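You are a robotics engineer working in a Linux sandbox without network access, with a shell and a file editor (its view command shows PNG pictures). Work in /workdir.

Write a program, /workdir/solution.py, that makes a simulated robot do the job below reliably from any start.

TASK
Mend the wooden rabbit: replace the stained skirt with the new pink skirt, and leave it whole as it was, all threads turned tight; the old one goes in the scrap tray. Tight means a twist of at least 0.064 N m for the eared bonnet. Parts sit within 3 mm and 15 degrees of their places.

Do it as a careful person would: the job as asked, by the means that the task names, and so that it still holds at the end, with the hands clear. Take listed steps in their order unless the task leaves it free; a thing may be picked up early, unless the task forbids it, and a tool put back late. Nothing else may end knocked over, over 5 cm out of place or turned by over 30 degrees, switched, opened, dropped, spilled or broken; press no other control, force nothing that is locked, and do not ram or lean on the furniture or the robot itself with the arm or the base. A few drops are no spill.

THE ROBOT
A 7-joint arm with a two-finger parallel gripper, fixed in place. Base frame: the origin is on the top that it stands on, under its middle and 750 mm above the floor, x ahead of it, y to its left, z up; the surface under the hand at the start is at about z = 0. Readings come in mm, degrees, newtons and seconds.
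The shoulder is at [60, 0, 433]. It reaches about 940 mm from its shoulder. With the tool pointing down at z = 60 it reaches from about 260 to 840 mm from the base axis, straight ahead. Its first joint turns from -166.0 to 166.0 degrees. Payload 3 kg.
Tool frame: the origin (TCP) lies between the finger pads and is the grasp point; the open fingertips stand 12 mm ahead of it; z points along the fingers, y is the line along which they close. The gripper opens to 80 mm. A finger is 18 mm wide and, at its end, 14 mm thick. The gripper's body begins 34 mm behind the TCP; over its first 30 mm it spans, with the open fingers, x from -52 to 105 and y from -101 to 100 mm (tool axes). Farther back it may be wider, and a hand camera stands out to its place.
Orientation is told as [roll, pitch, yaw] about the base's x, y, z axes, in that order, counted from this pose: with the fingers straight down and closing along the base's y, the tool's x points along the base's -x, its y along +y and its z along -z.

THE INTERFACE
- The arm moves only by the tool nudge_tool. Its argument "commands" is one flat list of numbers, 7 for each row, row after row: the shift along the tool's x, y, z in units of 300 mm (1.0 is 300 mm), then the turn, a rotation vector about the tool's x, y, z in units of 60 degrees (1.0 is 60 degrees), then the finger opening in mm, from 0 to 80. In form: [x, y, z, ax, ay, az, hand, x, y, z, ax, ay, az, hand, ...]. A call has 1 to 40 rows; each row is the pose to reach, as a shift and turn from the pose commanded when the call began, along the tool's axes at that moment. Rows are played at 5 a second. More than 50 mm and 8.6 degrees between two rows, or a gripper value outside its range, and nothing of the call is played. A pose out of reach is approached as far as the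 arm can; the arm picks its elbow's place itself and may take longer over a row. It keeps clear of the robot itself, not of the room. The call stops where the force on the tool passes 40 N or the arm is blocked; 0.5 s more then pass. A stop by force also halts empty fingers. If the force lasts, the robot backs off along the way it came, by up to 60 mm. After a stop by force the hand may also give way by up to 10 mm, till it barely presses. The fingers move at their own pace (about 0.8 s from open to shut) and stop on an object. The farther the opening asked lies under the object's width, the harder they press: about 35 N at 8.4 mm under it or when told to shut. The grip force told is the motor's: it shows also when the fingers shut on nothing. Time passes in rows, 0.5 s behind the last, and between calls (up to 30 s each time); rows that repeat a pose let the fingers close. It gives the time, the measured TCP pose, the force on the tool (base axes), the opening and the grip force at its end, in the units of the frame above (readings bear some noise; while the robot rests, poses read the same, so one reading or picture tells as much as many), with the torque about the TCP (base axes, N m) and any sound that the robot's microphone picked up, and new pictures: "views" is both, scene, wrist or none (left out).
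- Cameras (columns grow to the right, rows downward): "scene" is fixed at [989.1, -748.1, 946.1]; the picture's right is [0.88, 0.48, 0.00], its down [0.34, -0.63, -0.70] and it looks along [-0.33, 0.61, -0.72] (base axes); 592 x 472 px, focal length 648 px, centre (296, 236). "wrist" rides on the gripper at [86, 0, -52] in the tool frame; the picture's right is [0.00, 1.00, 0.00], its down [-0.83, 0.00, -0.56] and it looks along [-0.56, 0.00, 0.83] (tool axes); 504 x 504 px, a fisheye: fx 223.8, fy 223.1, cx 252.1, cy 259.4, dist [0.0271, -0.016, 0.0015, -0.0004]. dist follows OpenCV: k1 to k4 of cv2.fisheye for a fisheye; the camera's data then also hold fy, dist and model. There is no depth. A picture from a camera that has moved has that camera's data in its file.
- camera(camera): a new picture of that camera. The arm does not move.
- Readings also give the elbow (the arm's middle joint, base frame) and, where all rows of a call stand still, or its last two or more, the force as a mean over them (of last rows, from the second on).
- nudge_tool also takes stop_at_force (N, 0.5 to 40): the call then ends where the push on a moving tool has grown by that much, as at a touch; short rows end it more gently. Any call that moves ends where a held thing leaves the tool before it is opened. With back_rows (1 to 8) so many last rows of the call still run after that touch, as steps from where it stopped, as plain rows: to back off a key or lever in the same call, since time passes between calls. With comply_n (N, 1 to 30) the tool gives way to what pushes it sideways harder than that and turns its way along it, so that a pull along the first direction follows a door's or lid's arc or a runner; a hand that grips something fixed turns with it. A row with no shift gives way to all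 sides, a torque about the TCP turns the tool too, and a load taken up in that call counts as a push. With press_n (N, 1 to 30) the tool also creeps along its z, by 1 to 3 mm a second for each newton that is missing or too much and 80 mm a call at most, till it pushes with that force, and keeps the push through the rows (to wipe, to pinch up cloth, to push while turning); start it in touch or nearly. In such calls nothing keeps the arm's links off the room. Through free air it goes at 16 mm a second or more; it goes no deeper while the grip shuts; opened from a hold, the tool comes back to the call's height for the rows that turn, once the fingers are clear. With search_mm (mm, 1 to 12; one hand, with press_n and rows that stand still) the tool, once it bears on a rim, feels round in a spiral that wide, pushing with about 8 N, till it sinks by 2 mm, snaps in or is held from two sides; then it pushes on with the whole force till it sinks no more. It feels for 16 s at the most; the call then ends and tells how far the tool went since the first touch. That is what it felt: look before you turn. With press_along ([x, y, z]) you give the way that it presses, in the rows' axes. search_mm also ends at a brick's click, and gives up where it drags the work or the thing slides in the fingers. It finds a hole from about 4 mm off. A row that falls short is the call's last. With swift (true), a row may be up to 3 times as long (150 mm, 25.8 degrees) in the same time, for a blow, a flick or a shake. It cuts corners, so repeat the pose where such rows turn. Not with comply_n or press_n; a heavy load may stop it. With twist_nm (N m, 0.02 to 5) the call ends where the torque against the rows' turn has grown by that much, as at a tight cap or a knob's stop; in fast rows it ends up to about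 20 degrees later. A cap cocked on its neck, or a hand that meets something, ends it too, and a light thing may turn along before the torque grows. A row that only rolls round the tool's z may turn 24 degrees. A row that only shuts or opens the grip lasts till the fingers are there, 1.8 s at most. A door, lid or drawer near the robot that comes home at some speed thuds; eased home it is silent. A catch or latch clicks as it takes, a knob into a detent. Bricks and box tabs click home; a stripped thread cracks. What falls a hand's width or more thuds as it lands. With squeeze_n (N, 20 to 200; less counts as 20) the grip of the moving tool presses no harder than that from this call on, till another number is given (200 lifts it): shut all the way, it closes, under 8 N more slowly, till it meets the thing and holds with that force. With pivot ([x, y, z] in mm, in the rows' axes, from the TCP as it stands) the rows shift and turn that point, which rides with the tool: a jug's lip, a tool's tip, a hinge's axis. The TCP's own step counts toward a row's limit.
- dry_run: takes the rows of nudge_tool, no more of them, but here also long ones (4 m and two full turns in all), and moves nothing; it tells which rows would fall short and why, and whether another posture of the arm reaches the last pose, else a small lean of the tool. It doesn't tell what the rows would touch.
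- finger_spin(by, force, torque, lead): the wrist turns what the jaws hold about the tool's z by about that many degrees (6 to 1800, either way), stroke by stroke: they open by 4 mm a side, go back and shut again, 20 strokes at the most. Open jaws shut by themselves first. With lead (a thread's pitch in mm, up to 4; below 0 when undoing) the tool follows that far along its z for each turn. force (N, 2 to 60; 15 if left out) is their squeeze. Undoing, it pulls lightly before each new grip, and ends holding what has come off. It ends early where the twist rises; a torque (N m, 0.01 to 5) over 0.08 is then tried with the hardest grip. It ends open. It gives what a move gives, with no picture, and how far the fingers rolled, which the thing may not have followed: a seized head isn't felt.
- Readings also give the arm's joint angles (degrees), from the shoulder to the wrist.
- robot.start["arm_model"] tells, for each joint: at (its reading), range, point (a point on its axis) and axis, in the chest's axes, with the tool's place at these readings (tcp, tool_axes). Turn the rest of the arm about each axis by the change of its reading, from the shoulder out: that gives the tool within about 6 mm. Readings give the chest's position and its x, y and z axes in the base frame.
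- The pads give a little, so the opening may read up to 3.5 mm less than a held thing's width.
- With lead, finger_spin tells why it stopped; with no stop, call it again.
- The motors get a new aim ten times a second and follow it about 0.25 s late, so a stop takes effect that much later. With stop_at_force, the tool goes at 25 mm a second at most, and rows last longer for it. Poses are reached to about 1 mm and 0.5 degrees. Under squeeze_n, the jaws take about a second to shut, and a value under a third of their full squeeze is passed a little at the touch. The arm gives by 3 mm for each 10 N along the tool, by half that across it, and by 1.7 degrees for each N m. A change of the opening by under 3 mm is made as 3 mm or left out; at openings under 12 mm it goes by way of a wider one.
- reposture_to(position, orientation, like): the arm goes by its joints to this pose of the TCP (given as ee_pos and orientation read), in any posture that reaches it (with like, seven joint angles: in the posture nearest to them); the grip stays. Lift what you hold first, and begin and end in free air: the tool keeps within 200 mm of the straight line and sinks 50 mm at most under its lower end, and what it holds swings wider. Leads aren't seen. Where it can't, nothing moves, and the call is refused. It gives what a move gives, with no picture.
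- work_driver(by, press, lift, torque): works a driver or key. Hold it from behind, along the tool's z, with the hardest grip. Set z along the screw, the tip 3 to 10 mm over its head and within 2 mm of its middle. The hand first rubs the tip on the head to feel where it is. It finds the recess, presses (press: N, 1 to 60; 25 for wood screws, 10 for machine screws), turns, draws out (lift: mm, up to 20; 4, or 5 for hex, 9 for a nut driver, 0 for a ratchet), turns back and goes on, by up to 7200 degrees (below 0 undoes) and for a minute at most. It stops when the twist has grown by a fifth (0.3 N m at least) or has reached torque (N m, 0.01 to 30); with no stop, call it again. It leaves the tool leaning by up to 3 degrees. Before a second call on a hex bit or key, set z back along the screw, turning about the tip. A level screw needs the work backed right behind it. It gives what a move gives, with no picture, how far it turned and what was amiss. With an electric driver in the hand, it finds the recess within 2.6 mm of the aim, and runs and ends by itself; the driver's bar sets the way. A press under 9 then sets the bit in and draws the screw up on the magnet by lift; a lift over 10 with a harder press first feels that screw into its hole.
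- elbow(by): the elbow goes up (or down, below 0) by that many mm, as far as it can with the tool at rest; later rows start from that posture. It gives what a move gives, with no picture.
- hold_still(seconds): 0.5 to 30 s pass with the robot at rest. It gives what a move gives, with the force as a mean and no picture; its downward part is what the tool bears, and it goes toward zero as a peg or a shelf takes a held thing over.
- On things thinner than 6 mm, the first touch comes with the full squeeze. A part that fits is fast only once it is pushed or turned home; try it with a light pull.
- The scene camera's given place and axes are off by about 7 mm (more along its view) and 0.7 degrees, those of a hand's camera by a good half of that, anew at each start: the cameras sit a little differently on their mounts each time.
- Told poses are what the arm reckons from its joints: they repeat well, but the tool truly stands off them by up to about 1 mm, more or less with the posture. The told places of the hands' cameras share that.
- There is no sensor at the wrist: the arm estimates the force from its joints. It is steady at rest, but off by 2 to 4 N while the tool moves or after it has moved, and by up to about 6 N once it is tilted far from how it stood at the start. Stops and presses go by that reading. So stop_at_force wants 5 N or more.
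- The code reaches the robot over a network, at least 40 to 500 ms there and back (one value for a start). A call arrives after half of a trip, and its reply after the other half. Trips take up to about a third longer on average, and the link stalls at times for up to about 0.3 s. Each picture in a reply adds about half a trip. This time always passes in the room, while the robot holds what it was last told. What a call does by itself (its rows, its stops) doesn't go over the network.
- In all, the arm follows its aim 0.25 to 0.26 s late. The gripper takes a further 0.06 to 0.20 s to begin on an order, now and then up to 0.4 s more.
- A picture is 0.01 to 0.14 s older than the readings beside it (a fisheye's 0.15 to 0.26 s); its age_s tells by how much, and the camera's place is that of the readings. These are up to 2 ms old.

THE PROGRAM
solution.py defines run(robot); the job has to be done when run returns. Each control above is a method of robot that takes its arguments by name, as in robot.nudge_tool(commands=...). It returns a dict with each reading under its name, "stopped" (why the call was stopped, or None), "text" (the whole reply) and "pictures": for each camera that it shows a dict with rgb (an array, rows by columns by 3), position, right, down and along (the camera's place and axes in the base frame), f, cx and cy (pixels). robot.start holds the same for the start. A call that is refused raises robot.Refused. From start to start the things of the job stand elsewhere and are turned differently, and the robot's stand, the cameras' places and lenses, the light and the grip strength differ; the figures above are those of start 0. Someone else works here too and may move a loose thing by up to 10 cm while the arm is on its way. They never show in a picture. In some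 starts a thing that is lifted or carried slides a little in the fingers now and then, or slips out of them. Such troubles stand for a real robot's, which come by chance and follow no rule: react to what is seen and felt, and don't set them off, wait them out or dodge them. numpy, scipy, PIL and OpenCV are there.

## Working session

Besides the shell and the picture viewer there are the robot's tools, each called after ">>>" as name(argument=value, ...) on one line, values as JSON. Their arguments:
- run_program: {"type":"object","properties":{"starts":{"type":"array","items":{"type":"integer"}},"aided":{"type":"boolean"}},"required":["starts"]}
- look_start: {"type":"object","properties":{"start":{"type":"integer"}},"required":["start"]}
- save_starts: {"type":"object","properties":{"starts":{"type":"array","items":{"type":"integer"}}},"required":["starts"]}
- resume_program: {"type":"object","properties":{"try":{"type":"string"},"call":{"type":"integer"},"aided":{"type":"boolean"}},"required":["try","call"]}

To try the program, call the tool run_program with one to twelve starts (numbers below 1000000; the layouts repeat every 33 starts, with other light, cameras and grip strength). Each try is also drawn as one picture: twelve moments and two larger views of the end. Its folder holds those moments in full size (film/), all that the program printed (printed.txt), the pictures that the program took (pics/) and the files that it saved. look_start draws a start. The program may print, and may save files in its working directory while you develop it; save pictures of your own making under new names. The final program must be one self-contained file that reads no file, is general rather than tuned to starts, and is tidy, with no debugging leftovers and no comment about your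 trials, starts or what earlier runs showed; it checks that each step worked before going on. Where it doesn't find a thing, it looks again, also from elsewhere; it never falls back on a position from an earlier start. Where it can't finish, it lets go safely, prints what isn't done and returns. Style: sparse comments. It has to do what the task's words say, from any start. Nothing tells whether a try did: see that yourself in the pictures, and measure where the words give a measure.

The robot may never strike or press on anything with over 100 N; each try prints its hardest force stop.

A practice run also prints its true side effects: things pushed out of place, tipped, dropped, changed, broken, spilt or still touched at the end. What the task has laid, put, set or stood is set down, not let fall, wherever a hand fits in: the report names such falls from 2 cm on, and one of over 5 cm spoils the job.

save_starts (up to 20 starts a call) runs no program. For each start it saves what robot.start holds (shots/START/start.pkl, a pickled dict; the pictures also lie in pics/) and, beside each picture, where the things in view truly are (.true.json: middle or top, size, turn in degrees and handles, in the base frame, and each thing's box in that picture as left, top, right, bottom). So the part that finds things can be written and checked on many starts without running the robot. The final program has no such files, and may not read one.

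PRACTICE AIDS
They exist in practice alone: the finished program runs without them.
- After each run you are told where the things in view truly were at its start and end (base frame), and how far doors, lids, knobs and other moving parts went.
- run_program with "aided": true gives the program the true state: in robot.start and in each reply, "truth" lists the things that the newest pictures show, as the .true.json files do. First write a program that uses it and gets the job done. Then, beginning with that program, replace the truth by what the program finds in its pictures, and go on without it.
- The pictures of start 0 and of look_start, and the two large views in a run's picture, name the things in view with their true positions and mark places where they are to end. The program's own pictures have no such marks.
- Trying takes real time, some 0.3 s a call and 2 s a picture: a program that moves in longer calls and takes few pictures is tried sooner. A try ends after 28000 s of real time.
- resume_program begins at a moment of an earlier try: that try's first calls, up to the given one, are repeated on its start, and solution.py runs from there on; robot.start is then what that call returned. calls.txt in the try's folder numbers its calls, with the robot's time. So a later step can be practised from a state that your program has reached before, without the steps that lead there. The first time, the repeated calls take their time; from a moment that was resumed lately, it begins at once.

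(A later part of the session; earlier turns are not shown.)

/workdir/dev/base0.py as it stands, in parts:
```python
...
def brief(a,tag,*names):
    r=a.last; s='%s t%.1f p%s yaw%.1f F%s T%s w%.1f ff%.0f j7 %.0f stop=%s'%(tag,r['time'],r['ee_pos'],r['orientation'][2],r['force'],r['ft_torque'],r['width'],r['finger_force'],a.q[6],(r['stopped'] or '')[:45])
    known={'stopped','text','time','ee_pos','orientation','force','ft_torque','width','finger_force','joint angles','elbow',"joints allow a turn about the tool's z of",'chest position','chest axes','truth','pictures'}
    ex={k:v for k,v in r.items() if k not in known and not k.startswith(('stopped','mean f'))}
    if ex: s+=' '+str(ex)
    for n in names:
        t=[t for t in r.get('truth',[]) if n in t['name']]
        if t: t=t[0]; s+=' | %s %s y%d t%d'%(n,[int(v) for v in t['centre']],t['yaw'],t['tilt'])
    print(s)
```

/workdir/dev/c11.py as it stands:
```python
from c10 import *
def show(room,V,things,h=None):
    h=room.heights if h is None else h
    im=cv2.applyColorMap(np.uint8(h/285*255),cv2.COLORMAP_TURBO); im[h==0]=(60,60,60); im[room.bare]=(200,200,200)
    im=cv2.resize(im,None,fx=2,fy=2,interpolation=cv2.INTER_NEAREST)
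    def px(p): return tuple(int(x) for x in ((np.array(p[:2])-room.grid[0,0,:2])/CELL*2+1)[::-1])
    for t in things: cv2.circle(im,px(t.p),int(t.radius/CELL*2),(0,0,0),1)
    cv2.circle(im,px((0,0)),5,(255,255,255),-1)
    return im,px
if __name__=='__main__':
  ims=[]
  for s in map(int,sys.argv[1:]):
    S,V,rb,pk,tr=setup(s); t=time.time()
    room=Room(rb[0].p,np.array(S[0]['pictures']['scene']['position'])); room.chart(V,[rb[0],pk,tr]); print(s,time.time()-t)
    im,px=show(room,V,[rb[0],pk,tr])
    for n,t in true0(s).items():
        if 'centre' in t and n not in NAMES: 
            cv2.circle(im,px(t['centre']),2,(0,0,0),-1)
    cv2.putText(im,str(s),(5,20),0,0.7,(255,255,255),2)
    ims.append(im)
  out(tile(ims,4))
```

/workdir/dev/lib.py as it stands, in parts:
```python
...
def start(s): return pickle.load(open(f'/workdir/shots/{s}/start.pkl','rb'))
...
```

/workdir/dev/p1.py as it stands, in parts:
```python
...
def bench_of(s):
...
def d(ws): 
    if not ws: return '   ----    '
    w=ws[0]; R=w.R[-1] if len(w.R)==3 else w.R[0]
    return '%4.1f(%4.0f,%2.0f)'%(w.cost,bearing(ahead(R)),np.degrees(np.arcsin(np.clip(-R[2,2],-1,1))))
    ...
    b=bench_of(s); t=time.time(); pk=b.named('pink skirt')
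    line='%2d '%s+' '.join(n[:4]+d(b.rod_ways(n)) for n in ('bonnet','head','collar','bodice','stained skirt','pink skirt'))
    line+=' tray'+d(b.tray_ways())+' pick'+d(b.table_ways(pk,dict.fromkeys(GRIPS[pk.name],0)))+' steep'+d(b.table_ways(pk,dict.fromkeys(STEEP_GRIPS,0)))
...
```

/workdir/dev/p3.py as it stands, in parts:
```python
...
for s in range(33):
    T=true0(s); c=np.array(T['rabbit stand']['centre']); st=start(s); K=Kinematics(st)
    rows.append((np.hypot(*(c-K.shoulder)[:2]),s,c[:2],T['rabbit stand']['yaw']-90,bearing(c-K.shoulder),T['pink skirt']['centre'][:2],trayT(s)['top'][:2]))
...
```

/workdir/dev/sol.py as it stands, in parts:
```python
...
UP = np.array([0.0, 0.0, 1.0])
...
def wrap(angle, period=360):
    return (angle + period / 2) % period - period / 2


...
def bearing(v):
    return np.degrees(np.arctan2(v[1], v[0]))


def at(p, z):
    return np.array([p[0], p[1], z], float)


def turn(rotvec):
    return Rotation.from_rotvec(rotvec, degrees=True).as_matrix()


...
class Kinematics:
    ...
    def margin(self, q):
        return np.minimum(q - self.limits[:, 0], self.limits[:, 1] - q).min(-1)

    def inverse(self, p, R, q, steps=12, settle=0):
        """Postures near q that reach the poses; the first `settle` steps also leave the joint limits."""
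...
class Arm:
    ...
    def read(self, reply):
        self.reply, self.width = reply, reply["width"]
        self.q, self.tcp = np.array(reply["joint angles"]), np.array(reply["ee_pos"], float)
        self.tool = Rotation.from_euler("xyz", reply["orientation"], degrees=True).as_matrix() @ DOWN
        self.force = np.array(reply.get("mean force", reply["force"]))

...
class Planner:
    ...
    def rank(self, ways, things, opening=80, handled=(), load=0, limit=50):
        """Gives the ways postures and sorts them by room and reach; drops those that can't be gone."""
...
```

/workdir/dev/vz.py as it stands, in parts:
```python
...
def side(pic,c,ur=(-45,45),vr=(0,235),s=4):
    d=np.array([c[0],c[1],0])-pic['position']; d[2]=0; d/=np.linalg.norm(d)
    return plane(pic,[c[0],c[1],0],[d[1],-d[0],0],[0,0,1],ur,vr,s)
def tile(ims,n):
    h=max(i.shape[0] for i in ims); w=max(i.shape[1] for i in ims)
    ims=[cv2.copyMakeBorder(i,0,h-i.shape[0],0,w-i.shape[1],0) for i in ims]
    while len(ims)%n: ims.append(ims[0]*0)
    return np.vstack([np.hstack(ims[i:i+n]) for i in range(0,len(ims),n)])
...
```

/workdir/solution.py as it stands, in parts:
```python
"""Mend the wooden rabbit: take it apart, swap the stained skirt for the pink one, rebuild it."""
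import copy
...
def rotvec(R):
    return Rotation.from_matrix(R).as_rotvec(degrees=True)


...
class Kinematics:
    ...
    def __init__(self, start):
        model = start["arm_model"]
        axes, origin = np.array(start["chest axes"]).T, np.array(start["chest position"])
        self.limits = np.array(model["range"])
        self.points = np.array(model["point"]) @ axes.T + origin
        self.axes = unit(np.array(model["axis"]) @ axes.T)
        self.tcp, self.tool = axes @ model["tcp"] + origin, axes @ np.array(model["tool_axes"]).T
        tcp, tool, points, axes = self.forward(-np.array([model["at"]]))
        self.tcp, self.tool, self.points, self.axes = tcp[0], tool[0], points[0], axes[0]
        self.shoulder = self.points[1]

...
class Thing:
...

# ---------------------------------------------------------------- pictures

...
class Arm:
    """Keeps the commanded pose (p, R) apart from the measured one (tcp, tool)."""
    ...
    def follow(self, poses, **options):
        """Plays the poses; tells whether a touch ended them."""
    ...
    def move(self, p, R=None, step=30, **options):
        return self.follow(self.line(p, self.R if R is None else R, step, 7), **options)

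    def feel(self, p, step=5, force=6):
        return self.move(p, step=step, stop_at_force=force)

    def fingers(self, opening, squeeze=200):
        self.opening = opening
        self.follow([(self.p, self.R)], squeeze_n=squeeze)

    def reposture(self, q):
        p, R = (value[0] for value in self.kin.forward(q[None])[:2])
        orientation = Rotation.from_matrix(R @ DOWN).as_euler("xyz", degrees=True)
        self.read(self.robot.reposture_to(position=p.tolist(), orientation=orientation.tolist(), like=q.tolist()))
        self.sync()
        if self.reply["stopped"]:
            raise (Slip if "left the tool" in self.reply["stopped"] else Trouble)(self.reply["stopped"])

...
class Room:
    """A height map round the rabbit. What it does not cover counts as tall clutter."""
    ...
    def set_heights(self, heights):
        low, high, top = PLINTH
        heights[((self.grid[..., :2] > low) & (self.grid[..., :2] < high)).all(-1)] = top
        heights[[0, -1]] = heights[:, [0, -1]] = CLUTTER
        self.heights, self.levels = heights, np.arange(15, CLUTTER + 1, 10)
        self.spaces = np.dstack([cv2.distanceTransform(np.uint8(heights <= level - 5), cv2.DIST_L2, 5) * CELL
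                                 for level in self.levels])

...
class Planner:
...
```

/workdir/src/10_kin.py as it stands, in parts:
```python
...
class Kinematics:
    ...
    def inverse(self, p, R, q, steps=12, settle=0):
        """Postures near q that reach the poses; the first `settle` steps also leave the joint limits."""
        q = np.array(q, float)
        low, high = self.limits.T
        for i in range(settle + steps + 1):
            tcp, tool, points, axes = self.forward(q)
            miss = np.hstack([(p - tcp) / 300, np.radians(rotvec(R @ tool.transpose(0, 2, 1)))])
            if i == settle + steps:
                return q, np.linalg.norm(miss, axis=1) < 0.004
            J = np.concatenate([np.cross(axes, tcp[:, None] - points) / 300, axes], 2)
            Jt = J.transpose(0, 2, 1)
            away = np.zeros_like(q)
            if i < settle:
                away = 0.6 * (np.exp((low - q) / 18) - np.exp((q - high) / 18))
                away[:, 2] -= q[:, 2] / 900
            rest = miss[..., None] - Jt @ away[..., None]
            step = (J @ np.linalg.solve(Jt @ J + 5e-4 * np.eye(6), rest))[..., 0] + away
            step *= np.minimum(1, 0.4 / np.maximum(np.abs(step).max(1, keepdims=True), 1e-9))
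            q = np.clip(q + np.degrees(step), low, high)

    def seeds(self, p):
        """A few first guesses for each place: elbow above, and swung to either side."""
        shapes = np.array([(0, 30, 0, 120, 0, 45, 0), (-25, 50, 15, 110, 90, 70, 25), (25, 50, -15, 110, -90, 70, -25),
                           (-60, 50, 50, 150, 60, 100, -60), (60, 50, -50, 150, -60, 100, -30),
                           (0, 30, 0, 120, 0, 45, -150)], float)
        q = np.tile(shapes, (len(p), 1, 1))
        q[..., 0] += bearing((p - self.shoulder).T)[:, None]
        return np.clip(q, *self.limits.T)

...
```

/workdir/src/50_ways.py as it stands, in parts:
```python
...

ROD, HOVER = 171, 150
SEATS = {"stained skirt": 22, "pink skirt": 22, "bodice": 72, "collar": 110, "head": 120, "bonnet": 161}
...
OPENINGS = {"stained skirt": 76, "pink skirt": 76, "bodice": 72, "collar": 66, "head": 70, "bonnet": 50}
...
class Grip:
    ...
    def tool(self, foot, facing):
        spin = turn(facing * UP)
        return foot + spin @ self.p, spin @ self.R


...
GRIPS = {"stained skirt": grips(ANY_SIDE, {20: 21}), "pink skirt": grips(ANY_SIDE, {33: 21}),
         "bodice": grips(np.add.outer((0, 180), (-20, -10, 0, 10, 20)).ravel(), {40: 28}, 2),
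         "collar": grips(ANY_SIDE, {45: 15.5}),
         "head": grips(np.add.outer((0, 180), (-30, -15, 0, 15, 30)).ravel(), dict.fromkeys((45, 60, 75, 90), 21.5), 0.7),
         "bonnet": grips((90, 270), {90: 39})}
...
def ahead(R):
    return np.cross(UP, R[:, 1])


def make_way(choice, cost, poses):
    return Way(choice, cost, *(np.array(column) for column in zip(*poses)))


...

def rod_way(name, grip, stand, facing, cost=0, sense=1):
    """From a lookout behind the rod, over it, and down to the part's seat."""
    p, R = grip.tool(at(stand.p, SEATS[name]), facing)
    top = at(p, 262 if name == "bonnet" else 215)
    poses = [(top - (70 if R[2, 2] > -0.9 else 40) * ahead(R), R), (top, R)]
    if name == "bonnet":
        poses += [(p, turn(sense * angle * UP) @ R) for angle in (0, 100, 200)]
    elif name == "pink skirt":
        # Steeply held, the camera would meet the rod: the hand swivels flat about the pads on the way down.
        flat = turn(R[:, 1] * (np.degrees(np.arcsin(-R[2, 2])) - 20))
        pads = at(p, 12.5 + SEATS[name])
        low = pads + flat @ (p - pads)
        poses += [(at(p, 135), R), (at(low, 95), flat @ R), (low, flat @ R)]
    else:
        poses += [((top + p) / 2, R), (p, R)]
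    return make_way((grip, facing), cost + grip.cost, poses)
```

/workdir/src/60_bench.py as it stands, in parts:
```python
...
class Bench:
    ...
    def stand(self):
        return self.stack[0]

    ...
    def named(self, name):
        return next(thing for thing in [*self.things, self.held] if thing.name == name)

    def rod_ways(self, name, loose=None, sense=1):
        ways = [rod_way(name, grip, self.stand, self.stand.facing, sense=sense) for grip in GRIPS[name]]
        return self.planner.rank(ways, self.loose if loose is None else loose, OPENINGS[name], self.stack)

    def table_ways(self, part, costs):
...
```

```bash
cd /workdir && python - <<'E'
import re
def sub(f,a,b):
    s=open(f).read(); assert s.count(a)==1,(f,a,s.count(a)); open(f,'w').write(s.replace(a,b))
sub('src/10_kin.py','''            q = np.clip(q + np.degrees(step), low, high)
''','''            q += np.degrees(step)
            if i < settle / 2:
                q[:, 6] = wrap(q[:, 6] - self.limits[6].mean()) + self.limits[6].mean()
                q[:, :6] = np.clip(q[:, :6], low[:6], high[:6])
            else:
                q = np.clip(q, low, high)
''')
sub('src/10_kin.py','''        """A few first guesses for each place: elbow above, and swung to either side."""''','''        """A few first guesses for each place: elbow above, swung to either side, and wrist flipped."""''')
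sub('src/10_kin.py','''                           (0, 30, 0, 120, 0, 45, -150)], float)''','''                           (-45, 15, 55, 150, 150, -20, -45), (45, 15, -55, 150, -150, -20, -45)], float)''')
sub('src/50_ways.py','''def rod_way(name, grip, stand, facing, cost=0, sense=1):
    """From a lookout behind the rod, over it, and down to the part's seat."""
    p, R = grip.tool(at(stand.p, SEATS[name]), facing)
    top = at(p, 262 if name == "bonnet" else 215)
    poses = [(top - (70 if R[2, 2] > -0.9 else 40) * ahead(R), R), (top, R)]
    if name == "bonnet":
        poses += [(p, turn(sense * angle * UP) @ R) for angle in (0, 100, 200)]
''','''def rod_way(name, grip, stand, facing, window=0, cost=0):
    """From a lookout behind the rod, over it, and down to the part's seat.

    For the bonnet the hand goes on to roll a quarter turn to either side of the angle `window`."""
    p, R = grip.tool(at(stand.p, SEATS[name]), facing)
    top = at(p, ABOVE)
    poses = [(top - (70 if R[2, 2] > -0.9 else 60) * ahead(R), R), (top, R)]
    if name == "bonnet":
        poses += [(p, turn(angle * UP) @ R) for angle in (0, window, window - 90, window, window + 90)]
''')
sub('src/50_ways.py','''    return make_way((grip, facing), cost + grip.cost, poses)''','''    return make_way((grip, facing, window), cost + grip.cost, poses)''')
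sub('src/50_ways.py','ROD, HOVER = 171, 150','ROD, ABOVE, HOVER = 171, 217, 150')
sub('src/60_bench.py','''    def rod_ways(self, name, loose=None, sense=1):
        ways = [rod_way(name, grip, self.stand, self.stand.facing, sense=sense) for grip in GRIPS[name]]
        return self.planner.rank(ways, self.loose if loose is None else loose, OPENINGS[name], self.stack)
''','''    def rod_ways(self, part, grips=None, spins=(0,)):
        """Ways to the part's seat. Turning it from the way it should face costs little for a round part."""
        facing = part.facing if part in self.stack else self.stand.facing
        windows = (-60, 0, 60) if part.name == "bonnet" else (0,)
        ways = [rod_way(part.name, grip, self.stand, facing + spin, window, 6 * (spin and part.name == "collar"))
                for grip in grips or GRIPS[part.name] for spin in spins for window in windows]
        others = [thing for thing in self.loose if thing is not part]
        return self.planner.rank(ways, others, OPENINGS[part.name], self.stack)
''')
sub('dev/p1.py',"d(b.rod_ways(n))","d(b.rod_ways(b.named(n)))")
E
cd dev && python p1.py
```

```text
 0 bonn 0.7(-141,90) head 2.4( -51,45) coll 2.3( -81,45) bodi 1.5( -51,40) stai 3.0(  84,20) pink 1.1(  99,33) tray 3.4( 180,55) pick 0.7(  60,33) steep 0.5(  60,60) 0.8s
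 1 bonn 0.9(  89,90) head 3.0(  14,45) coll 2.3(  74,45) bodi 3.0(   9,40) stai 1.3(  29,20) pink 1.0(  59,33) tray 3.4( 180,55) pick 0.7(  75,33) steep 0.4(  60,75) 0.9s
 2 bonn 0.7(-110,90) head 3.1( -35,45) coll 2.3( -95,45) bodi 3.3( -30,40) stai 1.2(  70,20) pink 1.0( -95,33) tray 3.4( 180,55) pick 3.6( -45,33) steep 0.6( -60,75) 0.9s
 3 bonn 0.8( 106,90) head 2.7(  16,45) coll 2.3(  76,45) bodi 2.2(  16,40) stai 6.2( -89,20) pink 1.1(  91,33) tray 3.4( 180,55) pick 0.7(  75,33) steep 0.5(  75,45) 0.8s
 4 bonn 0.9(-112,90) head 2.5( 158,45) coll 2.3(  98,45) bodi 2.2( 158,40) stai 3.9(  98,20) pink 1.2( 113,33) tray 3.3( 180,55) pick 0.8(  45,33) steep 0.5(  45,75) 0.9s
 5 bonn 0.9(  92,90) head 3.0(  17,45) coll 2.3(  77,45) bodi 2.9(  12,40) stai 2.6( -58,20) pink 1.0(  62,33) tray 3.4( 180,55) pick 0.6(  90,33) steep 0.4(  90,60) 0.9s
 6 bonn 0.9( -98,90) head 3.1( 157,45) coll 2.3(  97,45) bodi 4.0( -28,40) stai 4.1( 127,20) pink 1.2( 112,33) tray 3.3( 180,55) pick 0.7(  60,33) steep 0.4(  60,60) 0.8s
 7 bonn 2.1(-172,90) head 2.5(  98,45) coll 2.4(-172,45) bodi 1.5(  98,40) stai 0.8(  98,20) pink 1.0(  98,33) tray 3.2( -90,55) pick   ----     steep 3.7(-120,90) 0.7s
 8 bonn   ----     head 3.5(-121,45) coll 2.4( 164,45) bodi 2.6(-116,40) stai 0.8( 149,20) pink 0.9( 164,33) tray 3.2(  90,55) pick   ----     steep 2.6(-150,60) 0.8s
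 9 bonn 0.8( 149,90) head 2.2(  59,45) coll 2.2(  89,45) bodi 1.3(  59,40) stai 2.1( -61,20) pink 0.9(  74,33) tray 3.3( 180,55) pick 0.7(  60,33) steep 0.4(  60,60) 0.9s
10 bonn   ----     head 2.6(-126,45) coll 2.4( 174,45) bodi 1.6(-126,40) stai 1.3(  99,20) pink 1.4( 129,33) tray 3.2( -90,55) pick   ----     steep   ----     0.7s
11 bonn   ----     head 3.5(  37,45) coll 2.8(  82,45) bodi 2.2(  22,40) stai 1.1(  37,20) pink 1.3(  67,33) tray 3.2(-180,55) pick 1.7( -75,33) steep 1.0( 105,90) 0.8s
12 bonn 0.7( -95,90) head 3.1( -20,45) coll 2.3( -80,45) bodi 3.3( -15,40) stai 1.5(  85,20) pink 1.1(  55,33) tray 3.3( 180,55) pick   ----     steep 2.3(  30,90) 0.6s
13 bonn 2.3( 141,90) head 2.3(-129,45) coll 2.4( 156,45) bodi 1.9(-119,40) stai 1.3(  81,20) pink 1.6(  81,33) tray 3.2(  90,55) pick 1.5( 135,33) steep 2.8( 165,45) 0.8s
14 bonn 0.9(-109,90) head 3.1( -34,45) coll 2.3(  56,45) bodi 3.0( -29,40) stai 1.6(  56,20) pink 1.0(  56,33) tray 3.4( 180,55) pick 4.0( -60,33) steep 0.5( 135,90) 0.8s
15 bonn   ----     head 3.3( 157,45) coll 2.5(-143,45) bodi 2.3( 142,40) stai 1.2( 142,20) pink 1.5( 142,33) tray 3.3( -45,55) pick   ----     steep   ----     0.6s
16 bonn 1.5(-171,90) head 2.4(  99,45) coll 2.3( 129,45) bodi 1.5(  99,40) stai 1.9( 114,20) pink 2.0( 114,33) tray 3.2(  90,55) pick 2.6(  90,33) steep 2.5(  60,75) 0.8s
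17 bonn 0.8(-151,90) head 2.3( -61,45) coll 2.3( -76,45) bodi 1.4( -61,40) stai 2.6( -91,20) pink 1.1(  89,33) tray 3.4( 180,55) pick 0.7(  90,33) steep 0.5(  90,60) 0.8s
18 bonn 2.4(-166,90) head 2.7( 104,45) coll 2.3( 179,45) bodi 1.7( 104,40) stai 1.6( 104,20) pink 1.6(  89,33) tray 3.3(  90,55) pick 5.7(  60,33) steep 4.2(  75,45) 0.8s
19 bonn 0.8(  98,90) head 3.0(  23,45) coll 2.3( -82,45) bodi 2.8(  18,40) stai 2.2( 113,20) pink 0.9(  83,33) tray 3.5( -30,55) pick 0.8(  60,33) steep 0.4(  45,60) 0.8s
20 bonn 0.7( -70,90) head 2.8(  20,45) coll 2.3(-100,45) bodi 2.2(  30,40) stai 3.5( 125,20) pink 1.2( 110,33) tray 3.3( 180,55) pick 0.7(  75,33) steep 0.4(-105,90) 1.0s
21 bonn 0.8( 141,90) head 2.3(-129,45) coll 2.3(-114,45) bodi 1.4(-129,40) stai 0.9(-114,20) pink 1.0(  66,33) tray 3.3( 180,55) pick 3.9( 105,33) steep 0.3(-120,90) 1.1s
22 bonn 0.8(  96,90) head 2.6(   6,45) coll 2.3(  66,45) bodi 1.9(   6,40) stai 1.6(  66,20) pink 1.0(  66,33) tray 3.4( 180,55) pick 4.2( -30,33) steep 0.5(  75,90) 1.0s
23 bonn 0.8(-115,90) head 2.8( -25,45) coll 2.3(  80,45) bodi 2.2( -25,40) stai 1.2( 110,20) pink 1.2(  95,33) tray 3.4( 180,55) pick 0.6( 120,33) steep 0.4( 135,60) 0.9s
24 bonn 0.7(-117,90) head 2.6( -27,45) coll 2.3(  78,45) bodi 1.8( -27,40) stai 2.9(  48,20) pink 1.0(  63,33) tray 3.4( 180,55) pick 0.7(  60,33) steep 0.4(  45,60) 1.0s
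25 bonn 0.7(-111,90) head 2.7( -21,45) coll 2.3( -66,45) bodi 2.2( -31,40) stai 1.3(  69,20) pink 1.1( -66,33) tray 3.4( 180,55) pick 0.6(  90,33) steep 0.4(  90,45) 1.0s
26 bonn 0.6( -83,90) head 2.9(  22,45) coll 2.3( -98,45) bodi 2.3(  17,40) stai 1.1( -98,20) pink 1.1(  67,33) tray 3.4( 180,55) pick 2.5(  60,33) steep 0.4( -75,75) 0.9s
27 bonn 0.8( 128,90) head 2.3(  38,45) coll 2.2( -97,45) bodi 1.5(  38,40) stai 0.9( -97,20) pink 0.9(  68,33) tray 3.4( 180,55) pick 0.6( 105,33) steep 0.4(  90,60) 0.8s
28 bonn 0.8( -92,90) head 3.5(  13,45) coll 2.3(  88,45) bodi 4.3(  18,40) stai 1.0( 103,20) pink 1.1( 103,33) tray 3.4( 180,55) pick 0.6( 120,33) steep 0.4( 135,60) 0.7s
29 bonn 0.8( -73,90) head 2.8(  17,45) coll 2.3( -73,45) bodi 2.3(  27,40) stai 6.0( -58,20) pink 1.0(  92,33) tray 3.4( 180,55) pick 0.7(  75,33) steep 0.5(  75,45) 0.7s
30 bonn   ----     head 4.2(  95,45) coll 2.7( 170,45) bodi 3.4(  90,40) stai 0.8( 155,20) pink 1.1( 155,33) tray 3.3( -90,55) pick   ----     steep 5.1(-120,75) 0.7s
31 bonn 0.8(-120,90) head 2.6( -30,45) coll 2.3( -75,45) bodi 1.9( -30,40) stai 1.0(  60,20) pink 1.0( -75,33) tray 3.4( 180,55) pick 5.9( -30,33) steep 0.7( 105,90) 0.7s
32 bonn 0.8( 112,90) head 2.5(  22,45) coll 2.3( -83,45) bodi 1.7(  22,40) stai 2.0( -53,20) pink 1.0(  67,33) tray 3.3( 180,55) pick 0.6(  75,33) steep 0.4( 180,90) 0.7s
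```

```bash
cd /workdir/dev && cat > p4.py <<'E'
from p1 import *
for s in map(int,sys.argv[1:]):
    b=bench_of(s); K=b.arm.kin; part=b.named('bonnet')
    for grip in GRIPS['bonnet']:
      for win in (0,):
        w=rod_way('bonnet',grip,b.stand,b.stand.facing,win)
        seeds=K.seeds(w.p[3:4])[0]
        n=len(seeds); q=np.zeros((n,7,7)); G=np.zeros((n,7),int)
        q[:,3],G[:,3]=K.inverse(np.tile(w.p[3],(n,1)),np.tile(w.R[3],(n,1,1)),seeds,settle=22)
        for i in (4,5,6,2,1,0):
            q[:,i],G[:,i]=K.inverse(np.tile(w.p[i],(n,1)),np.tile(w.R[i],(n,1,1)),q[:,i-np.sign(i-3)],steps=7)
        for k in range(n): print(s,bearing(ahead(w.R[0])).round(),k,G[k],K.margin(q[k]).round(),q[k,3].round())
E
python p4.py 8 30
```

```text
8 -16.0 0 [0 0 0 0 0 0 0] [0. 0. 0. 0. 0. 0. 0.] [   1.  -13.  -11.  174.  -10.   15. -164.]
8 -16.0 1 [0 0 0 0 0 0 0] [0. 0. 0. 0. 0. 0. 0.] [ -15.  -13.   12.  174.   11.   15. -177.]
8 -16.0 2 [0 0 0 0 0 0 0] [0. 0. 0. 0. 0. 0. 0.] [  23.  -15.  -41.  174.  -34.   17. -148.]
8 -16.0 3 [0 1 1 1 1 1 0] [0. 2. 3. 3. 3. 3. 0.] [-125.   53.   91.  171.  -82.   54. -120.]
8 -16.0 4 [0 1 1 1 1 1 0] [0. 1. 2. 2. 1. 2. 0.] [  54.  -40.  -84.  172.  -75.   41. -123.]
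8 -16.0 5 [0 1 1 1 0 1 0] [0. 5. 7. 7. 0. 8. 0.] [-57.  17.  60. 150. 145. -26.  51.]
8 -16.0 6 [0 1 1 1 0 1 1] [0. 5. 7. 7. 0. 7. 1.] [  45.   17.  -62.  150. -143.  -26.  -33.]
8 164.0 0 [1 0 0 0 0 0 0] [6. 0. 0. 0. 0. 0. 0.] [ -6. -13.  -0. 174.  -0.  15.  10.]
8 164.0 1 [1 0 0 0 0 0 0] [6. 0. 0. 0. 0. 0. 0.] [-18. -13.  17. 174.  15.  15.  -0.]
8 164.0 2 [1 0 0 0 0 0 0] [6. 0. 0. 0. 0. 0. 0.] [  2. -13. -13. 174. -12.  15.  17.]
8 164.0 3 [1 1 1 1 1 1 1] [11.  1.  2.  2.  3.  2.  1.] [-66. -35.  82. 172.  72.  37. -37.]
8 164.0 4 [1 0 0 0 0 0 1] [8. 0. 0. 0. 0. 0. 1.] [ 36. -18. -58. 174. -47.  20.  40.]
8 164.0 5 [0 1 1 1 1 1 0] [0. 5. 7. 7. 2. 7. 0.] [ -59.   17.   62.  150.  143.  -26. -127.]
8 164.0 6 [1 1 1 1 1 1 0] [2. 0. 5. 5. 6. 4. 0.] [  29.   13.  -41.  148. -159.  -24. -195.]
30 -10.0 0 [0 0 0 0 0 0 0] [0. 0. 0. 0. 0. 0. 0.] [   1.  -20.  -32.  174.  -35.   19. -167.]
30 -10.0 1 [0 0 0 0 0 0 0] [0. 0. 0. 0. 0. 0. 0.] [ -10.  -20.  -15.  174.  -17.   17. -177.]
30 -10.0 2 [0 0 0 0 0 0 0] [0. 0. 0. 0. 0. 0. 0.] [  15.  -22.  -52.  174.  -51.   22. -156.]
30 -10.0 3 [0 1 1 1 0 1 1] [ 0.  4. 10. 10.  0. 10.  4.] [-68.  12.  59. 153. 153. -23.  25.]
30 -10.0 4 [0 0 0 0 0 0 0] [0. 0. 0. 0. 0. 0. 0.] [  35.  -41.  -81.  174.  -76.   42. -141.]
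30 -10.0 5 [1 1 1 1 1 1 1] [3. 7. 9. 9. 1. 9. 0.] [-76.  15.  69. 155. 144. -24.  35.]
30 -10.0 6 [1 1 1 1 0 1 1] [2. 7. 9. 9. 0. 9. 1.] [  41.   15.  -70.  155. -143.  -24.  -52.]
30 170.0 0 [1 0 0 0 0 0 0] [2. 0. 0. 0. 0. 0. 0.] [-18. -21.   0. 174.   1.  17.  -8.]
30 170.0 1 [1 0 0 0 0 0 0] [2. 0. 0. 0. 0. 0. 0.] [-30. -20.  23. 174.  26.  18. -23.]
30 170.0 2 [1 0 0 0 0 0 0] [2. 0. 0. 0. 0. 0. 0.] [ -3. -20. -27. 174. -29.  18.  10.]
30 170.0 3 [1 0 0 0 0 0 0] [7. 0. 0. 0. 0. 0. 0.] [-69. -37.  78. 174.  73.  38. -53.]
30 170.0 4 [1 0 0 0 0 0 0] [5. 0. 0. 0. 0. 0. 0.] [ 26. -27. -66. 174. -63.  28.  31.]
30 170.0 5 [1 1 1 1 1 1 0] [1. 6. 9. 9. 2. 9. 0.] [ -78.   16.   71.  155.  142.  -24. -142.]
30 170.0 6 [0 0 0 0 1 0 0] [ 0.  0.  0.  0. 10.  0.  0.] [  16.    9.  -38.  152. -164.  -22. -206.]
```

```bash
cd /workdir && cat > dev/e11.py <<'E'

def run(robot):
    np.set_printoptions(precision=1,suppress=True,linewidth=170)
    arm=Arm(robot); K=arm.kin
    T={t['name']:t for t in robot.start['truth']} if isinstance(robot.start['truth'],list) else robot.start['truth']
    c=at(T['rabbit stand']['centre'],0); f=T['rabbit stand']['yaw']-90
    rb=[Thing(n,at(c,z),f) for n,z in [('stand',0),('stained skirt',22),('bodice',72),('collar',110),('head',120),('bonnet',161)]]
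    room=Room(c,np.array(robot.start['pictures']['scene']['position'])); room.set_heights(np.full(room.bare.shape,100))
    P=Planner(arm,room)
    def say(tag): print(tag,'t%.0f'%arm.reply['time'],arm.tcp,'err',arm.tcp-arm.p,rotvec(arm.tool@arm.R.T),'q',arm.q,'F',arm.force,arm.reply["joints allow a turn about the tool's z of"],arm.reply['stopped'])
    w=rod_way('bonnet',GRIPS['bonnet'][0],rb[0],f)
    q,good=K.inverse(w.p[:1],w.R[:1],K.seeds(w.p[:1])[0][5:6],settle=22); print(q,good)
    route=P.route(q[0],rb); print(route)
    for x in route: arm.reposture(x); say('rep')
    def tr(f,tag):
        try: f()
        except Trouble as e: print('TROUBLE',e, arm.reply['text'])
        say(tag)
    tr(lambda: arm.move(w.p[0],w.R[0]),'look')
    arm.fingers(50)
    tr(lambda: arm.feel(w.p[1]),'top')
    tr(lambda: arm.feel(w.p[2]),'grip')
    def roll(a,rate,dz=0):
        n=int(np.ceil(abs(a)/rate)); arm.follow([(arm.p+dz*i/n*UP,turn(a*i/n*UP)@arm.R) for i in range(1,n+1)])
    for a,r,dz in ((-90,20,0),(90,8,0.25),(90,8,0.25),(-180,20,0),(180,8,0.5),(-180,20,0),(180,8,0.5),(-90,20,0)):
        tr(lambda: roll(a,r,dz),'roll %d'%a)
    tr(lambda: arm.feel(w.p[1]),'top')
    tr(lambda: arm.move(w.p[0]),'look')
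    tr(lambda: arm.move(w.p[0]+60*UP),'higher')
    tr(lambda: arm.move(w.p[0]+160*UP),'higher')
E
cat src/*.py dev/e11.py > solution.py
```

```text
(no output)
```

>>> run_program(starts=[30,8], aided=true)

```text
start 30: the program crashed; ended at 3 s after 1 calls; force stops 0; side effects: none; picture: runs/019_start30/film.png
truly, at the start (base frame, mm): rabbit stand middle [298.0, -76.0, 86.0], turned -10.0 degrees; pink skirt middle [271.0, 37.0, 25.0], turned -109.0 degrees; blue bodice middle [297.0, -80.0, 91.0], turned -10.0 degrees; ruff collar middle [298.0, -76.0, 115.0], turned -10.0 degrees; wooden rabbit head middle [297.0, -80.0, 140.0], turned -10.0 degrees; eared bonnet middle [298.0, -76.0, 194.0], turned -10.0 degrees; stained skirt middle [298.0, -76.0, 47.0], turned -10.0 degrees; scrap tray top [525.0, -10.0, 4.0], turned 0.0 degrees
truly, at the end (base frame, mm): rabbit stand middle [298.0, -76.0, 86.0], turned -10.0 degrees; pink skirt middle [271.0, 37.0, 25.0], turned -109.0 degrees; blue bodice middle [297.0, -80.0, 91.0], turned -10.0 degrees; ruff collar middle [298.0, -76.0, 115.0], turned -10.0 degrees; wooden rabbit head middle [297.0, -80.0, 140.0], turned -10.0 degrees; eared bonnet middle [298.0, -76.0, 194.0], turned -10.0 degrees; stained skirt middle [298.0, -76.0, 47.0], turned -10.0 degrees; scrap tray top [525.0, -10.0, 4.0], turned 0.0 degrees
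[[ 18.7  -4.1 -35.9 162.2 164.  -21.3  -1. ]] [False]
[array([-26.2,  -6.9, -23.5, 160.7,  71.5,   5.5, -17.7]), array([ 18.7,  -4.1, -35.9, 162.2, 164. , -21.3,  -1. ])]
Traceback (most recent call last):
  File "solution.py", line 957, in run
    for x in route: arm.reposture(x); say('rep')
                                      ~~~^^^^^^^
  File "solution.py", line 953, in say
    def say(tag): print(tag,'t%.0f'%arm.reply['time'],arm.tcp,'err',arm.tcp-arm.p,rotvec(arm.tool@arm.R.T),'q',arm.q,'F',arm.force,arm.reply["joints allow a turn about the tool's z of"],arm.reply['stopped'])
                                                                                                                                   ~~~~~~~~~^^^^^^^^^^^^^^^^^^^^^^^^^^^^^^^^^^^^^^^^^^^^^
KeyError: "joints allow a turn about the tool's z of"

start 8: the program crashed; ended at 0 s after 0 calls; force stops 0; side effects: none; picture: runs/019_start8/film.png
truly, at the start (base frame, mm): rabbit stand middle [332.0, -31.0, 86.0], turned -16.0 degrees; pink skirt middle [261.0, 160.0, 25.0], turned 66.0 degrees; blue bodice middle [331.0, -34.0, 91.0], turned -16.0 degrees; ruff collar middle [332.0, -31.0, 115.0], turned -16.0 degrees; wooden rabbit head middle [331.0, -34.0, 140.0], turned -16.0 degrees; eared bonnet middle [332.0, -31.0, 194.0], turned -16.0 degrees; stained skirt middle [332.0, -31.0, 47.0], turned -16.0 degrees; scrap tray top [575.0, -10.0, 4.0], turned 0.0 degrees; doll ear middle [287.0, 381.0, 224.0], turned to 0.1 degrees (shut -60.0, open 60.0); ball of yarn middle [517.0, 270.0, 104.0], turned -160.0 degrees; doll ear middle [290.0, 454.0, 224.0], turned to 0.1 degrees (shut -60.0, open 60.0); ball of yarn middle [436.0, 313.0, 53.0], turned 20.0 degrees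; ball of yarn middle [451.0, 202.0, 49.0], turned -173.0 degrees; wicker basket middle [520.0, 260.0, 43.0], turned -172.0 degrees; ball of yarn middle [603.0, 223.0, 55.0], turned 9.0 degrees; ball of yarn middle [587.0, 330.0, 48.0], turned 176.0 degrees
truly, at the end (base frame, mm): rabbit stand middle [332.0, -31.0, 86.0], turned -16.0 degrees; pink skirt middle [261.0, 160.0, 25.0], turned 66.0 degrees; blue bodice middle [331.0, -34.0, 91.0], turned -16.0 degrees; ruff collar middle [332.0, -31.0, 115.0], turned -16.0 degrees; wooden rabbit head middle [331.0, -34.0, 140.0], turned -16.0 degrees; eared bonnet middle [332.0, -31.0, 194.0], turned -16.0 degrees; stained skirt middle [332.0, -31.0, 47.0], turned -16.0 degrees; scrap tray top [575.0, -10.0, 4.0], turned 0.0 degrees; doll ear middle [287.0, 381.0, 224.0], turned to 0.1 degrees (shut -60.0, open 60.0); ball of yarn middle [517.0, 270.0, 104.0], turned -160.0 degrees; doll ear middle [290.0, 454.0, 224.0], turned to 0.1 degrees (shut -60.0, open 60.0); ball of yarn middle [436.0, 313.0, 53.0], turned 20.0 degrees; ball of yarn middle [451.0, 202.0, 49.0], turned -173.0 degrees; wicker basket middle [520.0, 260.0, 43.0], turned -172.0 degrees; ball of yarn middle [603.0, 223.0, 55.0], turned 9.0 degrees; ball of yarn middle [587.0, 330.0, 48.0], turned 176.0 degrees
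truly, parts that move: doll ear turns from -60 (shut) to 60 (open) degrees: 0.1 at the start, 0.1 to 0.1 on the way, 0.1 at the end; doll ear turns from -60 (shut) to 60 (open) degrees: 0.1 at the start, 0.1 to 0.1 on the way, 0.1 at the end
[[-39.8   0.4  36.5 157.  164.  -22.7  13.3]] [False]
None
Traceback (most recent call last):
  File "solution.py", line 957, in run
    for x in route: arm.reposture(x); say('rep')
             ^^^^^
TypeError: 'NoneType' object is not iterable
```

```bash
cd /workdir && python - <<'E'
s=open('dev/e11.py').read()
s=s.replace('''arm.reply["joints allow a turn about the tool's z of"]''','''arm.reply.get("joints allow a turn about the tool's z of")''')
s=s.replace('''    q,good=K.inverse(w.p[:1],w.R[:1],K.seeds(w.p[:1])[0][5:6],settle=22); print(q,good)
''','''    best=[]
    for g in GRIPS['bonnet']:
        w=rod_way('bonnet',g,rb[0],f); w.p[0]=w.p[1]+[0,0,0]-50*ahead(w.R[0])
        for seed in K.seeds(w.p[:1])[0][5:]:
            q,good=K.inverse(w.p[2:3],w.R[2:3],seed[None],settle=22)
            q,good=K.inverse(w.p[:1],w.R[:1],q,settle=10); print(q,good,K.margin(q))
            if good[0]: best.append((K.margin(q)[0]-abs(q[0,6]+45)/100,len(best),q,w))
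    _,_,q,w=max(best)
''')
open('dev/e11.py','w').write(s)
E
cat src/*.py dev/e11.py > solution.py
```

```text
(no output)
```

>>> run_program(starts=[30,8], aided=true)

```text
start 30: the program crashed; ended at 0 s after 0 calls; force stops 0; side effects: none; picture: runs/020_start30/film.png
truly, at the start (base frame, mm): rabbit stand middle [298.0, -76.0, 86.0], turned -10.0 degrees; pink skirt middle [271.0, 37.0, 25.0], turned -109.0 degrees; blue bodice middle [297.0, -80.0, 91.0], turned -10.0 degrees; ruff collar middle [298.0, -76.0, 115.0], turned -10.0 degrees; wooden rabbit head middle [297.0, -80.0, 140.0], turned -10.0 degrees; eared bonnet middle [298.0, -76.0, 194.0], turned -10.0 degrees; stained skirt middle [298.0, -76.0, 47.0], turned -10.0 degrees; scrap tray top [525.0, -10.0, 4.0], turned 0.0 degrees
truly, at the end (base frame, mm): rabbit stand middle [298.0, -76.0, 86.0], turned -10.0 degrees; pink skirt middle [271.0, 37.0, 25.0], turned -109.0 degrees; blue bodice middle [297.0, -80.0, 91.0], turned -10.0 degrees; ruff collar middle [298.0, -76.0, 115.0], turned -10.0 degrees; wooden rabbit head middle [297.0, -80.0, 140.0], turned -10.0 degrees; eared bonnet middle [298.0, -76.0, 194.0], turned -10.0 degrees; stained skirt middle [298.0, -76.0, 47.0], turned -10.0 degrees; scrap tray top [525.0, -10.0, 4.0], turned 0.0 degrees
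[[-113.5   16.4  107.4  164.7  141.2  -25.5   40.6]] [ True] [7.5]
[[  74.4   16.3 -107.5  164.6 -141.4  -25.4  -59.5]] [ True] [7.6]
[[ -70.8   19.2   64.   145.4  144.7  -30.8 -146.9]] [ True] [2.2]
[[  14.9   12.5  -35.8  143.  -164.   -27.7 -204.3]] [False] [0.]
None
Traceback (most recent call last):
  File "solution.py", line 964, in run
    for x in route: arm.reposture(x); say('rep')
             ^^^^^
TypeError: 'NoneType' object is not iterable

start 8: the program ran to its end; ended at 46 s after 18 calls; force stops 0; side effects: none; picture: runs/020_start8/film.png
truly, at the start (base frame, mm): rabbit stand middle [332.0, -31.0, 86.0], turned -16.0 degrees; pink skirt middle [261.0, 160.0, 25.0], turned 66.0 degrees; blue bodice middle [331.0, -34.0, 91.0], turned -16.0 degrees; ruff collar middle [332.0, -31.0, 115.0], turned -16.0 degrees; wooden rabbit head middle [331.0, -34.0, 140.0], turned -16.0 degrees; eared bonnet middle [332.0, -31.0, 194.0], turned -16.0 degrees; stained skirt middle [332.0, -31.0, 47.0], turned -16.0 degrees; scrap tray top [575.0, -10.0, 4.0], turned 0.0 degrees; doll ear middle [287.0, 381.0, 224.0], turned to 0.1 degrees (shut -60.0, open 60.0); ball of yarn middle [517.0, 270.0, 104.0], turned -160.0 degrees; doll ear middle [290.0, 454.0, 224.0], turned to 0.1 degrees (shut -60.0, open 60.0); ball of yarn middle [436.0, 313.0, 53.0], turned 20.0 degrees; ball of yarn middle [451.0, 202.0, 49.0], turned -173.0 degrees; wicker basket middle [520.0, 260.0, 43.0], turned -172.0 degrees; ball of yarn middle [603.0, 223.0, 55.0], turned 9.0 degrees; ball of yarn middle [587.0, 330.0, 48.0], turned 176.0 degrees
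truly, at the end (base frame, mm): rabbit stand middle [332.0, -31.0, 86.0], turned -16.0 degrees; pink skirt middle [261.0, 160.0, 25.0], turned 66.0 degrees; blue bodice middle [331.0, -34.0, 91.0], turned -16.0 degrees; ruff collar middle [332.0, -31.0, 115.0], turned -16.0 degrees; wooden rabbit head middle [331.0, -34.0, 140.0], turned -16.0 degrees; eared bonnet middle [332.0, -31.0, 194.0], turned -16.0 degrees; stained skirt middle [332.0, -31.0, 47.0], turned -16.0 degrees; scrap tray top [575.0, -10.0, 4.0], turned 0.0 degrees; ball of yarn middle [451.0, 202.0, 49.0], turned -173.0 degrees; scrap tray middle [575.0, -10.0, 11.0], turned 0.0 degrees; doll ear middle [287.0, 381.0, 224.0], turned to 0.1 degrees (shut -60.0, open 60.0); ball of yarn middle [517.0, 270.0, 104.0], turned -160.0 degrees; ball of yarn middle [436.0, 313.0, 53.0], turned 20.0 degrees; far doll arm middle [241.0, 353.0, 67.0], turned to 0.0 degrees (shut -40.0, open 170.0); wicker basket middle [520.0, 260.0, 43.0], turned -172.0 degrees; lace roll middle [151.0, 315.0, 18.0], turned 180.0 degrees
truly, parts that move: doll ear turns from -60 (shut) to 60 (open) degrees: 0.1 at the start, 0.1 to 0.1 on the way, 0.1 at the end; doll ear turns from -60 (shut) to 60 (open) degrees: 0.1 at the start, 0.1 to 0.1 on the way, 0.1 at the end; far doll arm turns from -40 (shut) to 170 (open) degrees: 0 at the start, 0 to 0 on the way, 0 at the end; doll ear turns from -60 (shut) to 60 (open) degrees: 0.1 at the start, 0.1 to 0.1 on the way, 0.1 at the end
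7  153.6 -127.   -31.    39.4] F [ 0.4 -0.7 -0.4] [80.0, -280.0] None
roll 180 t30 [331.6 -30.7 200.8] err [-0.4  0.3 -0.2] [0.2 0.  0.3] q [  30.    12.7  -43.1  148.4 -157.7  -24.  -107.2] F [-0.3 -1.8 -0.8] [260.0, -100.0] None
roll -180 t33 [331.8 -31.2 200.5] err [-0.2 -0.2 -0.5] [ 0.1 -0.3 -0.6] q [  55.6   23.7  -75.   153.5 -128.4  -30.    41.1] F [-1.  -0.2  0.2] [80.0, -280.0] None
roll 180 t38 [331.6 -30.9 201.3] err [-0.4  0.1 -0.2] [0.1 0.1 0.4] q [  29.6   12.6  -42.3  148.2 -158.6  -24.  -106.1] F [ 1.5 -0.4  0.4] [260.0, -100.0] None
roll -90 t40 [332.  -30.7 201.1] err [ 0.   0.3 -0.4] [ 0.   0.1 -0.3] q [  50.4   19.6  -68.   151.3 -137.8  -27.7  -38.8] F [ 0.5 -1.  -0.6] [170.0, -190.0] None
top t42 [331.8 -31.2 217. ] err [-0.2 -0.2  0. ] [0.  0.1 0.1] q [  56.8   18.3  -73.9  150.7 -142.4  -29.6  -34.3] F [ 0.8  0.4 -1.2] [160.0, -190.0] None
look t43 [283.7 -17.2 216.4] err [-0.2  0.  -0.6] [ 0.2 -0.2  0.1] q [  77.8   12.2  -92.6  158.9 -149.2  -24.7  -27.3] F [ 0.2 -0.2 -0.2] [170.0, -200.0] None
TROUBLE a pose was out of reach time: 44.5
ee_pos: [284.0, -17.5, 267.1]
orientation: [-0.2, -0.1, 164.1]
force: [0.1, -1.1, 0.2]
ft_torque: [0.04, 0.11, -0.1]
width: 50.0
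finger_force: 0.1
joint angles: [122.5, 11.8, -133.4, 156.5, -163.7, -32.9, -9.4]
elbow: [105.9, 39.9, 754.1]
out of reach, approached as far as the arm can: row 2 (row 2: joint 5, 6 at its end (1 is at the shoulder); short by 10.0 mm and 0.0 degrees)
joints allow a turn about the tool's z of: [80.0, -200.0]
chest position: [-0.2, 0.1, 433.1]
chest axes: [[1.0, 0.0, 0.0], [0.0, 1.0, 0.0], [0.0, 0.0, 1.0]]
higher t44 [284.  -17.5 267.1] err [0. 0. 0.] [0. 0. 0.] q [ 122.5   11.8 -133.4  156.5 -163.7  -32.9   -9.4] F [ 0.1 -1.1  0.2] [80.0, -200.0] None
TROUBLE a pose was out of reach time: 45.5
ee_pos: [284.2, -17.5, 268.2]
orientation: [-0.1, -0.1, 164.1]
force: [-0.1, -0.3, -0.2]
ft_torque: [-0.09, 0.09, -0.13]
width: 50.0
finger_force: 0.1
joint angles: [122.5, 12.1, -133.5, 156.4, -163.6, -33.1, -9.6]
elbow: [105.2, 40.9, 754.1]
out of reach, approached as far as the arm can: row 1 (row 1: joint 5, 6 at its end (1 is at the shoulder); short by 27.0 mm and 0.0 degrees)
joints allow a turn about the tool's z of: [80.0, -200.0]
chest position: [-0.2, 0.1, 433.1]
chest axes: [[1.0, 0.0, 0.0], [0.0, 1.0, 0.0], [0.0, 0.0, 1.0]]
higher t46 [284.2 -17.5 268.2] err [0. 0. 0.] [0. 0. 0.] q [ 122.5   12.1 -133.5  156.4 -163.6  -33.1   -9.6] F [-0.1 -0.3 -0.2] [80.0, -200.0] None
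```

```bash
cd /workdir && head -22 runs/020_start8/printed.txt | cut -c1-200
```

```text
[[-87.   14.5  93.9 159.4 145.  -25.8  55.3]] [ True] [7.2]
[[  78.3   15.1  -94.4  159.7 -143.8  -26.   -33.6]] [ True] [7.]
[[ -55.9   21.1   57.1  140.5  145.7  -32.4 -134.7]] [ True] [0.6]
[[  25.9   16.5  -39.7  138.8 -158.7  -30.  -195.3]] [ True] [3.]
[array([  56.2,   -4.1,  -24.5,  161.2, -108.5,  -25. ,   16.3]), array([  78.3,   15.1,  -94.4,  159.7, -143.8,  -26. ,  -33.6])]
rep t4 [222.6 293.  276.1] err [0. 0. 0.] [0. 0. 0.] q [  53.8   -4.4  -22.1  161.7 -107.9  -24.8   15.4] F [ 0.5 -0.2 -0.8] None None
rep t7 [284.  -17.2 217. ] err [0. 0. 0.] [0. 0. 0.] q [  78.6   15.8  -94.8  159.8 -142.8  -26.3  -34.5] F [ 1.3 -1.  -1. ] None None
look t8 [284.  -16.9 217. ] err [0.1 0.3 0. ] [-0.2  0.1 -0.1] q [  78.7   15.8  -94.7  159.8 -142.8  -26.3  -34.4] F [ 1.3 -1.  -1. ] [170.0, -200.0] None
top t12 [331.3 -31.1 216.6] err [-0.7 -0.1 -0.4] [ 0.3  0.  -0. ] q [  59.2   20.7  -77.6  151.7 -137.3  -31.   -40. ] F [ 0.3 -2.3 -1.5] [160.0, -190.0] None
grip t14 [331.5 -31.3 199.6] err [-0.5 -0.3 -0.4] [ 0.2  0.  -0. ] q [  52.3   21.4  -70.9  152.4 -133.1  -28.5  -44.5] F [ 0.7 -1.1 -0.9] [170.0, -190.0] None
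roll -90 t16 [331.9 -31.3 199.5] err [-0.1 -0.3 -0.5] [ 0.1 -0.3 -0.3] q [  56.1   24.5  -75.7  153.8 -126.8  -30.4   39.1] F [0.6 0.1 0.8] [80.0, -280.0] None
roll 90 t19 [331.9 -31.3 200.6] err [-0.1 -0.3  0.3] [ 0.3 -0.3  0.2] q [  37.7   14.2  -52.7  149.4 -150.9  -24.5  -25.1] F [ 0.6  0.5 -0.9] [170.0, -190.0] None
roll 90 t22 [331.7 -30.4 200.5] err [-0.3  0.6  0. ] [0.1 0.1 0.3] q [  27.9   12.4  -40.4  148.1 -159.4  -23.8 -105. ] F [ 0.7 -1.4 -1.6] [260.0, -100.0] None
roll -180 t25 [332.1 -30.9 200.5] err [0.1 0.1 0. ] [ 0.4 -0.2 -0.4] q [  56.    24.7  -75.7  153.6 -127.   -31.    39.4] F [ 0.4 -0.7 -0.4] [80.0, -280.0] None
roll 180 t30 [331.6 -30.7 200.8] err [-0.4  0.3 -0.2] [0.2 0.  0.3] q [  30.    12.7  -43.1  148.4 -157.7  -24.  -107.2] F [-0.3 -1.8 -0.8] [260.0, -100.0] None
roll -180 t33 [331.8 -31.2 200.5] err [-0.2 -0.2 -0.5] [ 0.1 -0.3 -0.6] q [  55.6   23.7  -75.   153.5 -128.4  -30.    41.1] F [-1.  -0.2  0.2] [80.0, -280.0] None
roll 180 t38 [331.6 -30.9 201.3] err [-0.4  0.1 -0.2] [0.1 0.1 0.4] q [  29.6   12.6  -42.3  148.2 -158.6  -24.  -106.1] F [ 1.5 -0.4  0.4] [260.0, -100.0] None
roll -90 t40 [332.  -30.7 201.1] err [ 0.   0.3 -0.4] [ 0.   0.1 -0.3] q [  50.4   19.6  -68.   151.3 -137.8  -27.7  -38.8] F [ 0.5 -1.  -0.6] [170.0, -190.0] None
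top t42 [331.8 -31.2 217. ] err [-0.2 -0.2  0. ] [0.  0.1 0.1] q [  56.8   18.3  -73.9  150.7 -142.4  -29.6  -34.3] F [ 0.8  0.4 -1.2] [160.0, -190.0] None
look t43 [283.7 -17.2 216.4] err [-0.2  0.  -0.6] [ 0.2 -0.2  0.1] q [  77.8   12.2  -92.6  158.9 -149.2  -24.7  -27.3] F [ 0.2 -0.2 -0.2] [170.0, -200.0] None
TROUBLE a pose was out of reach time: 44.5
ee_pos: [284.0, -17.5, 267.1]
```

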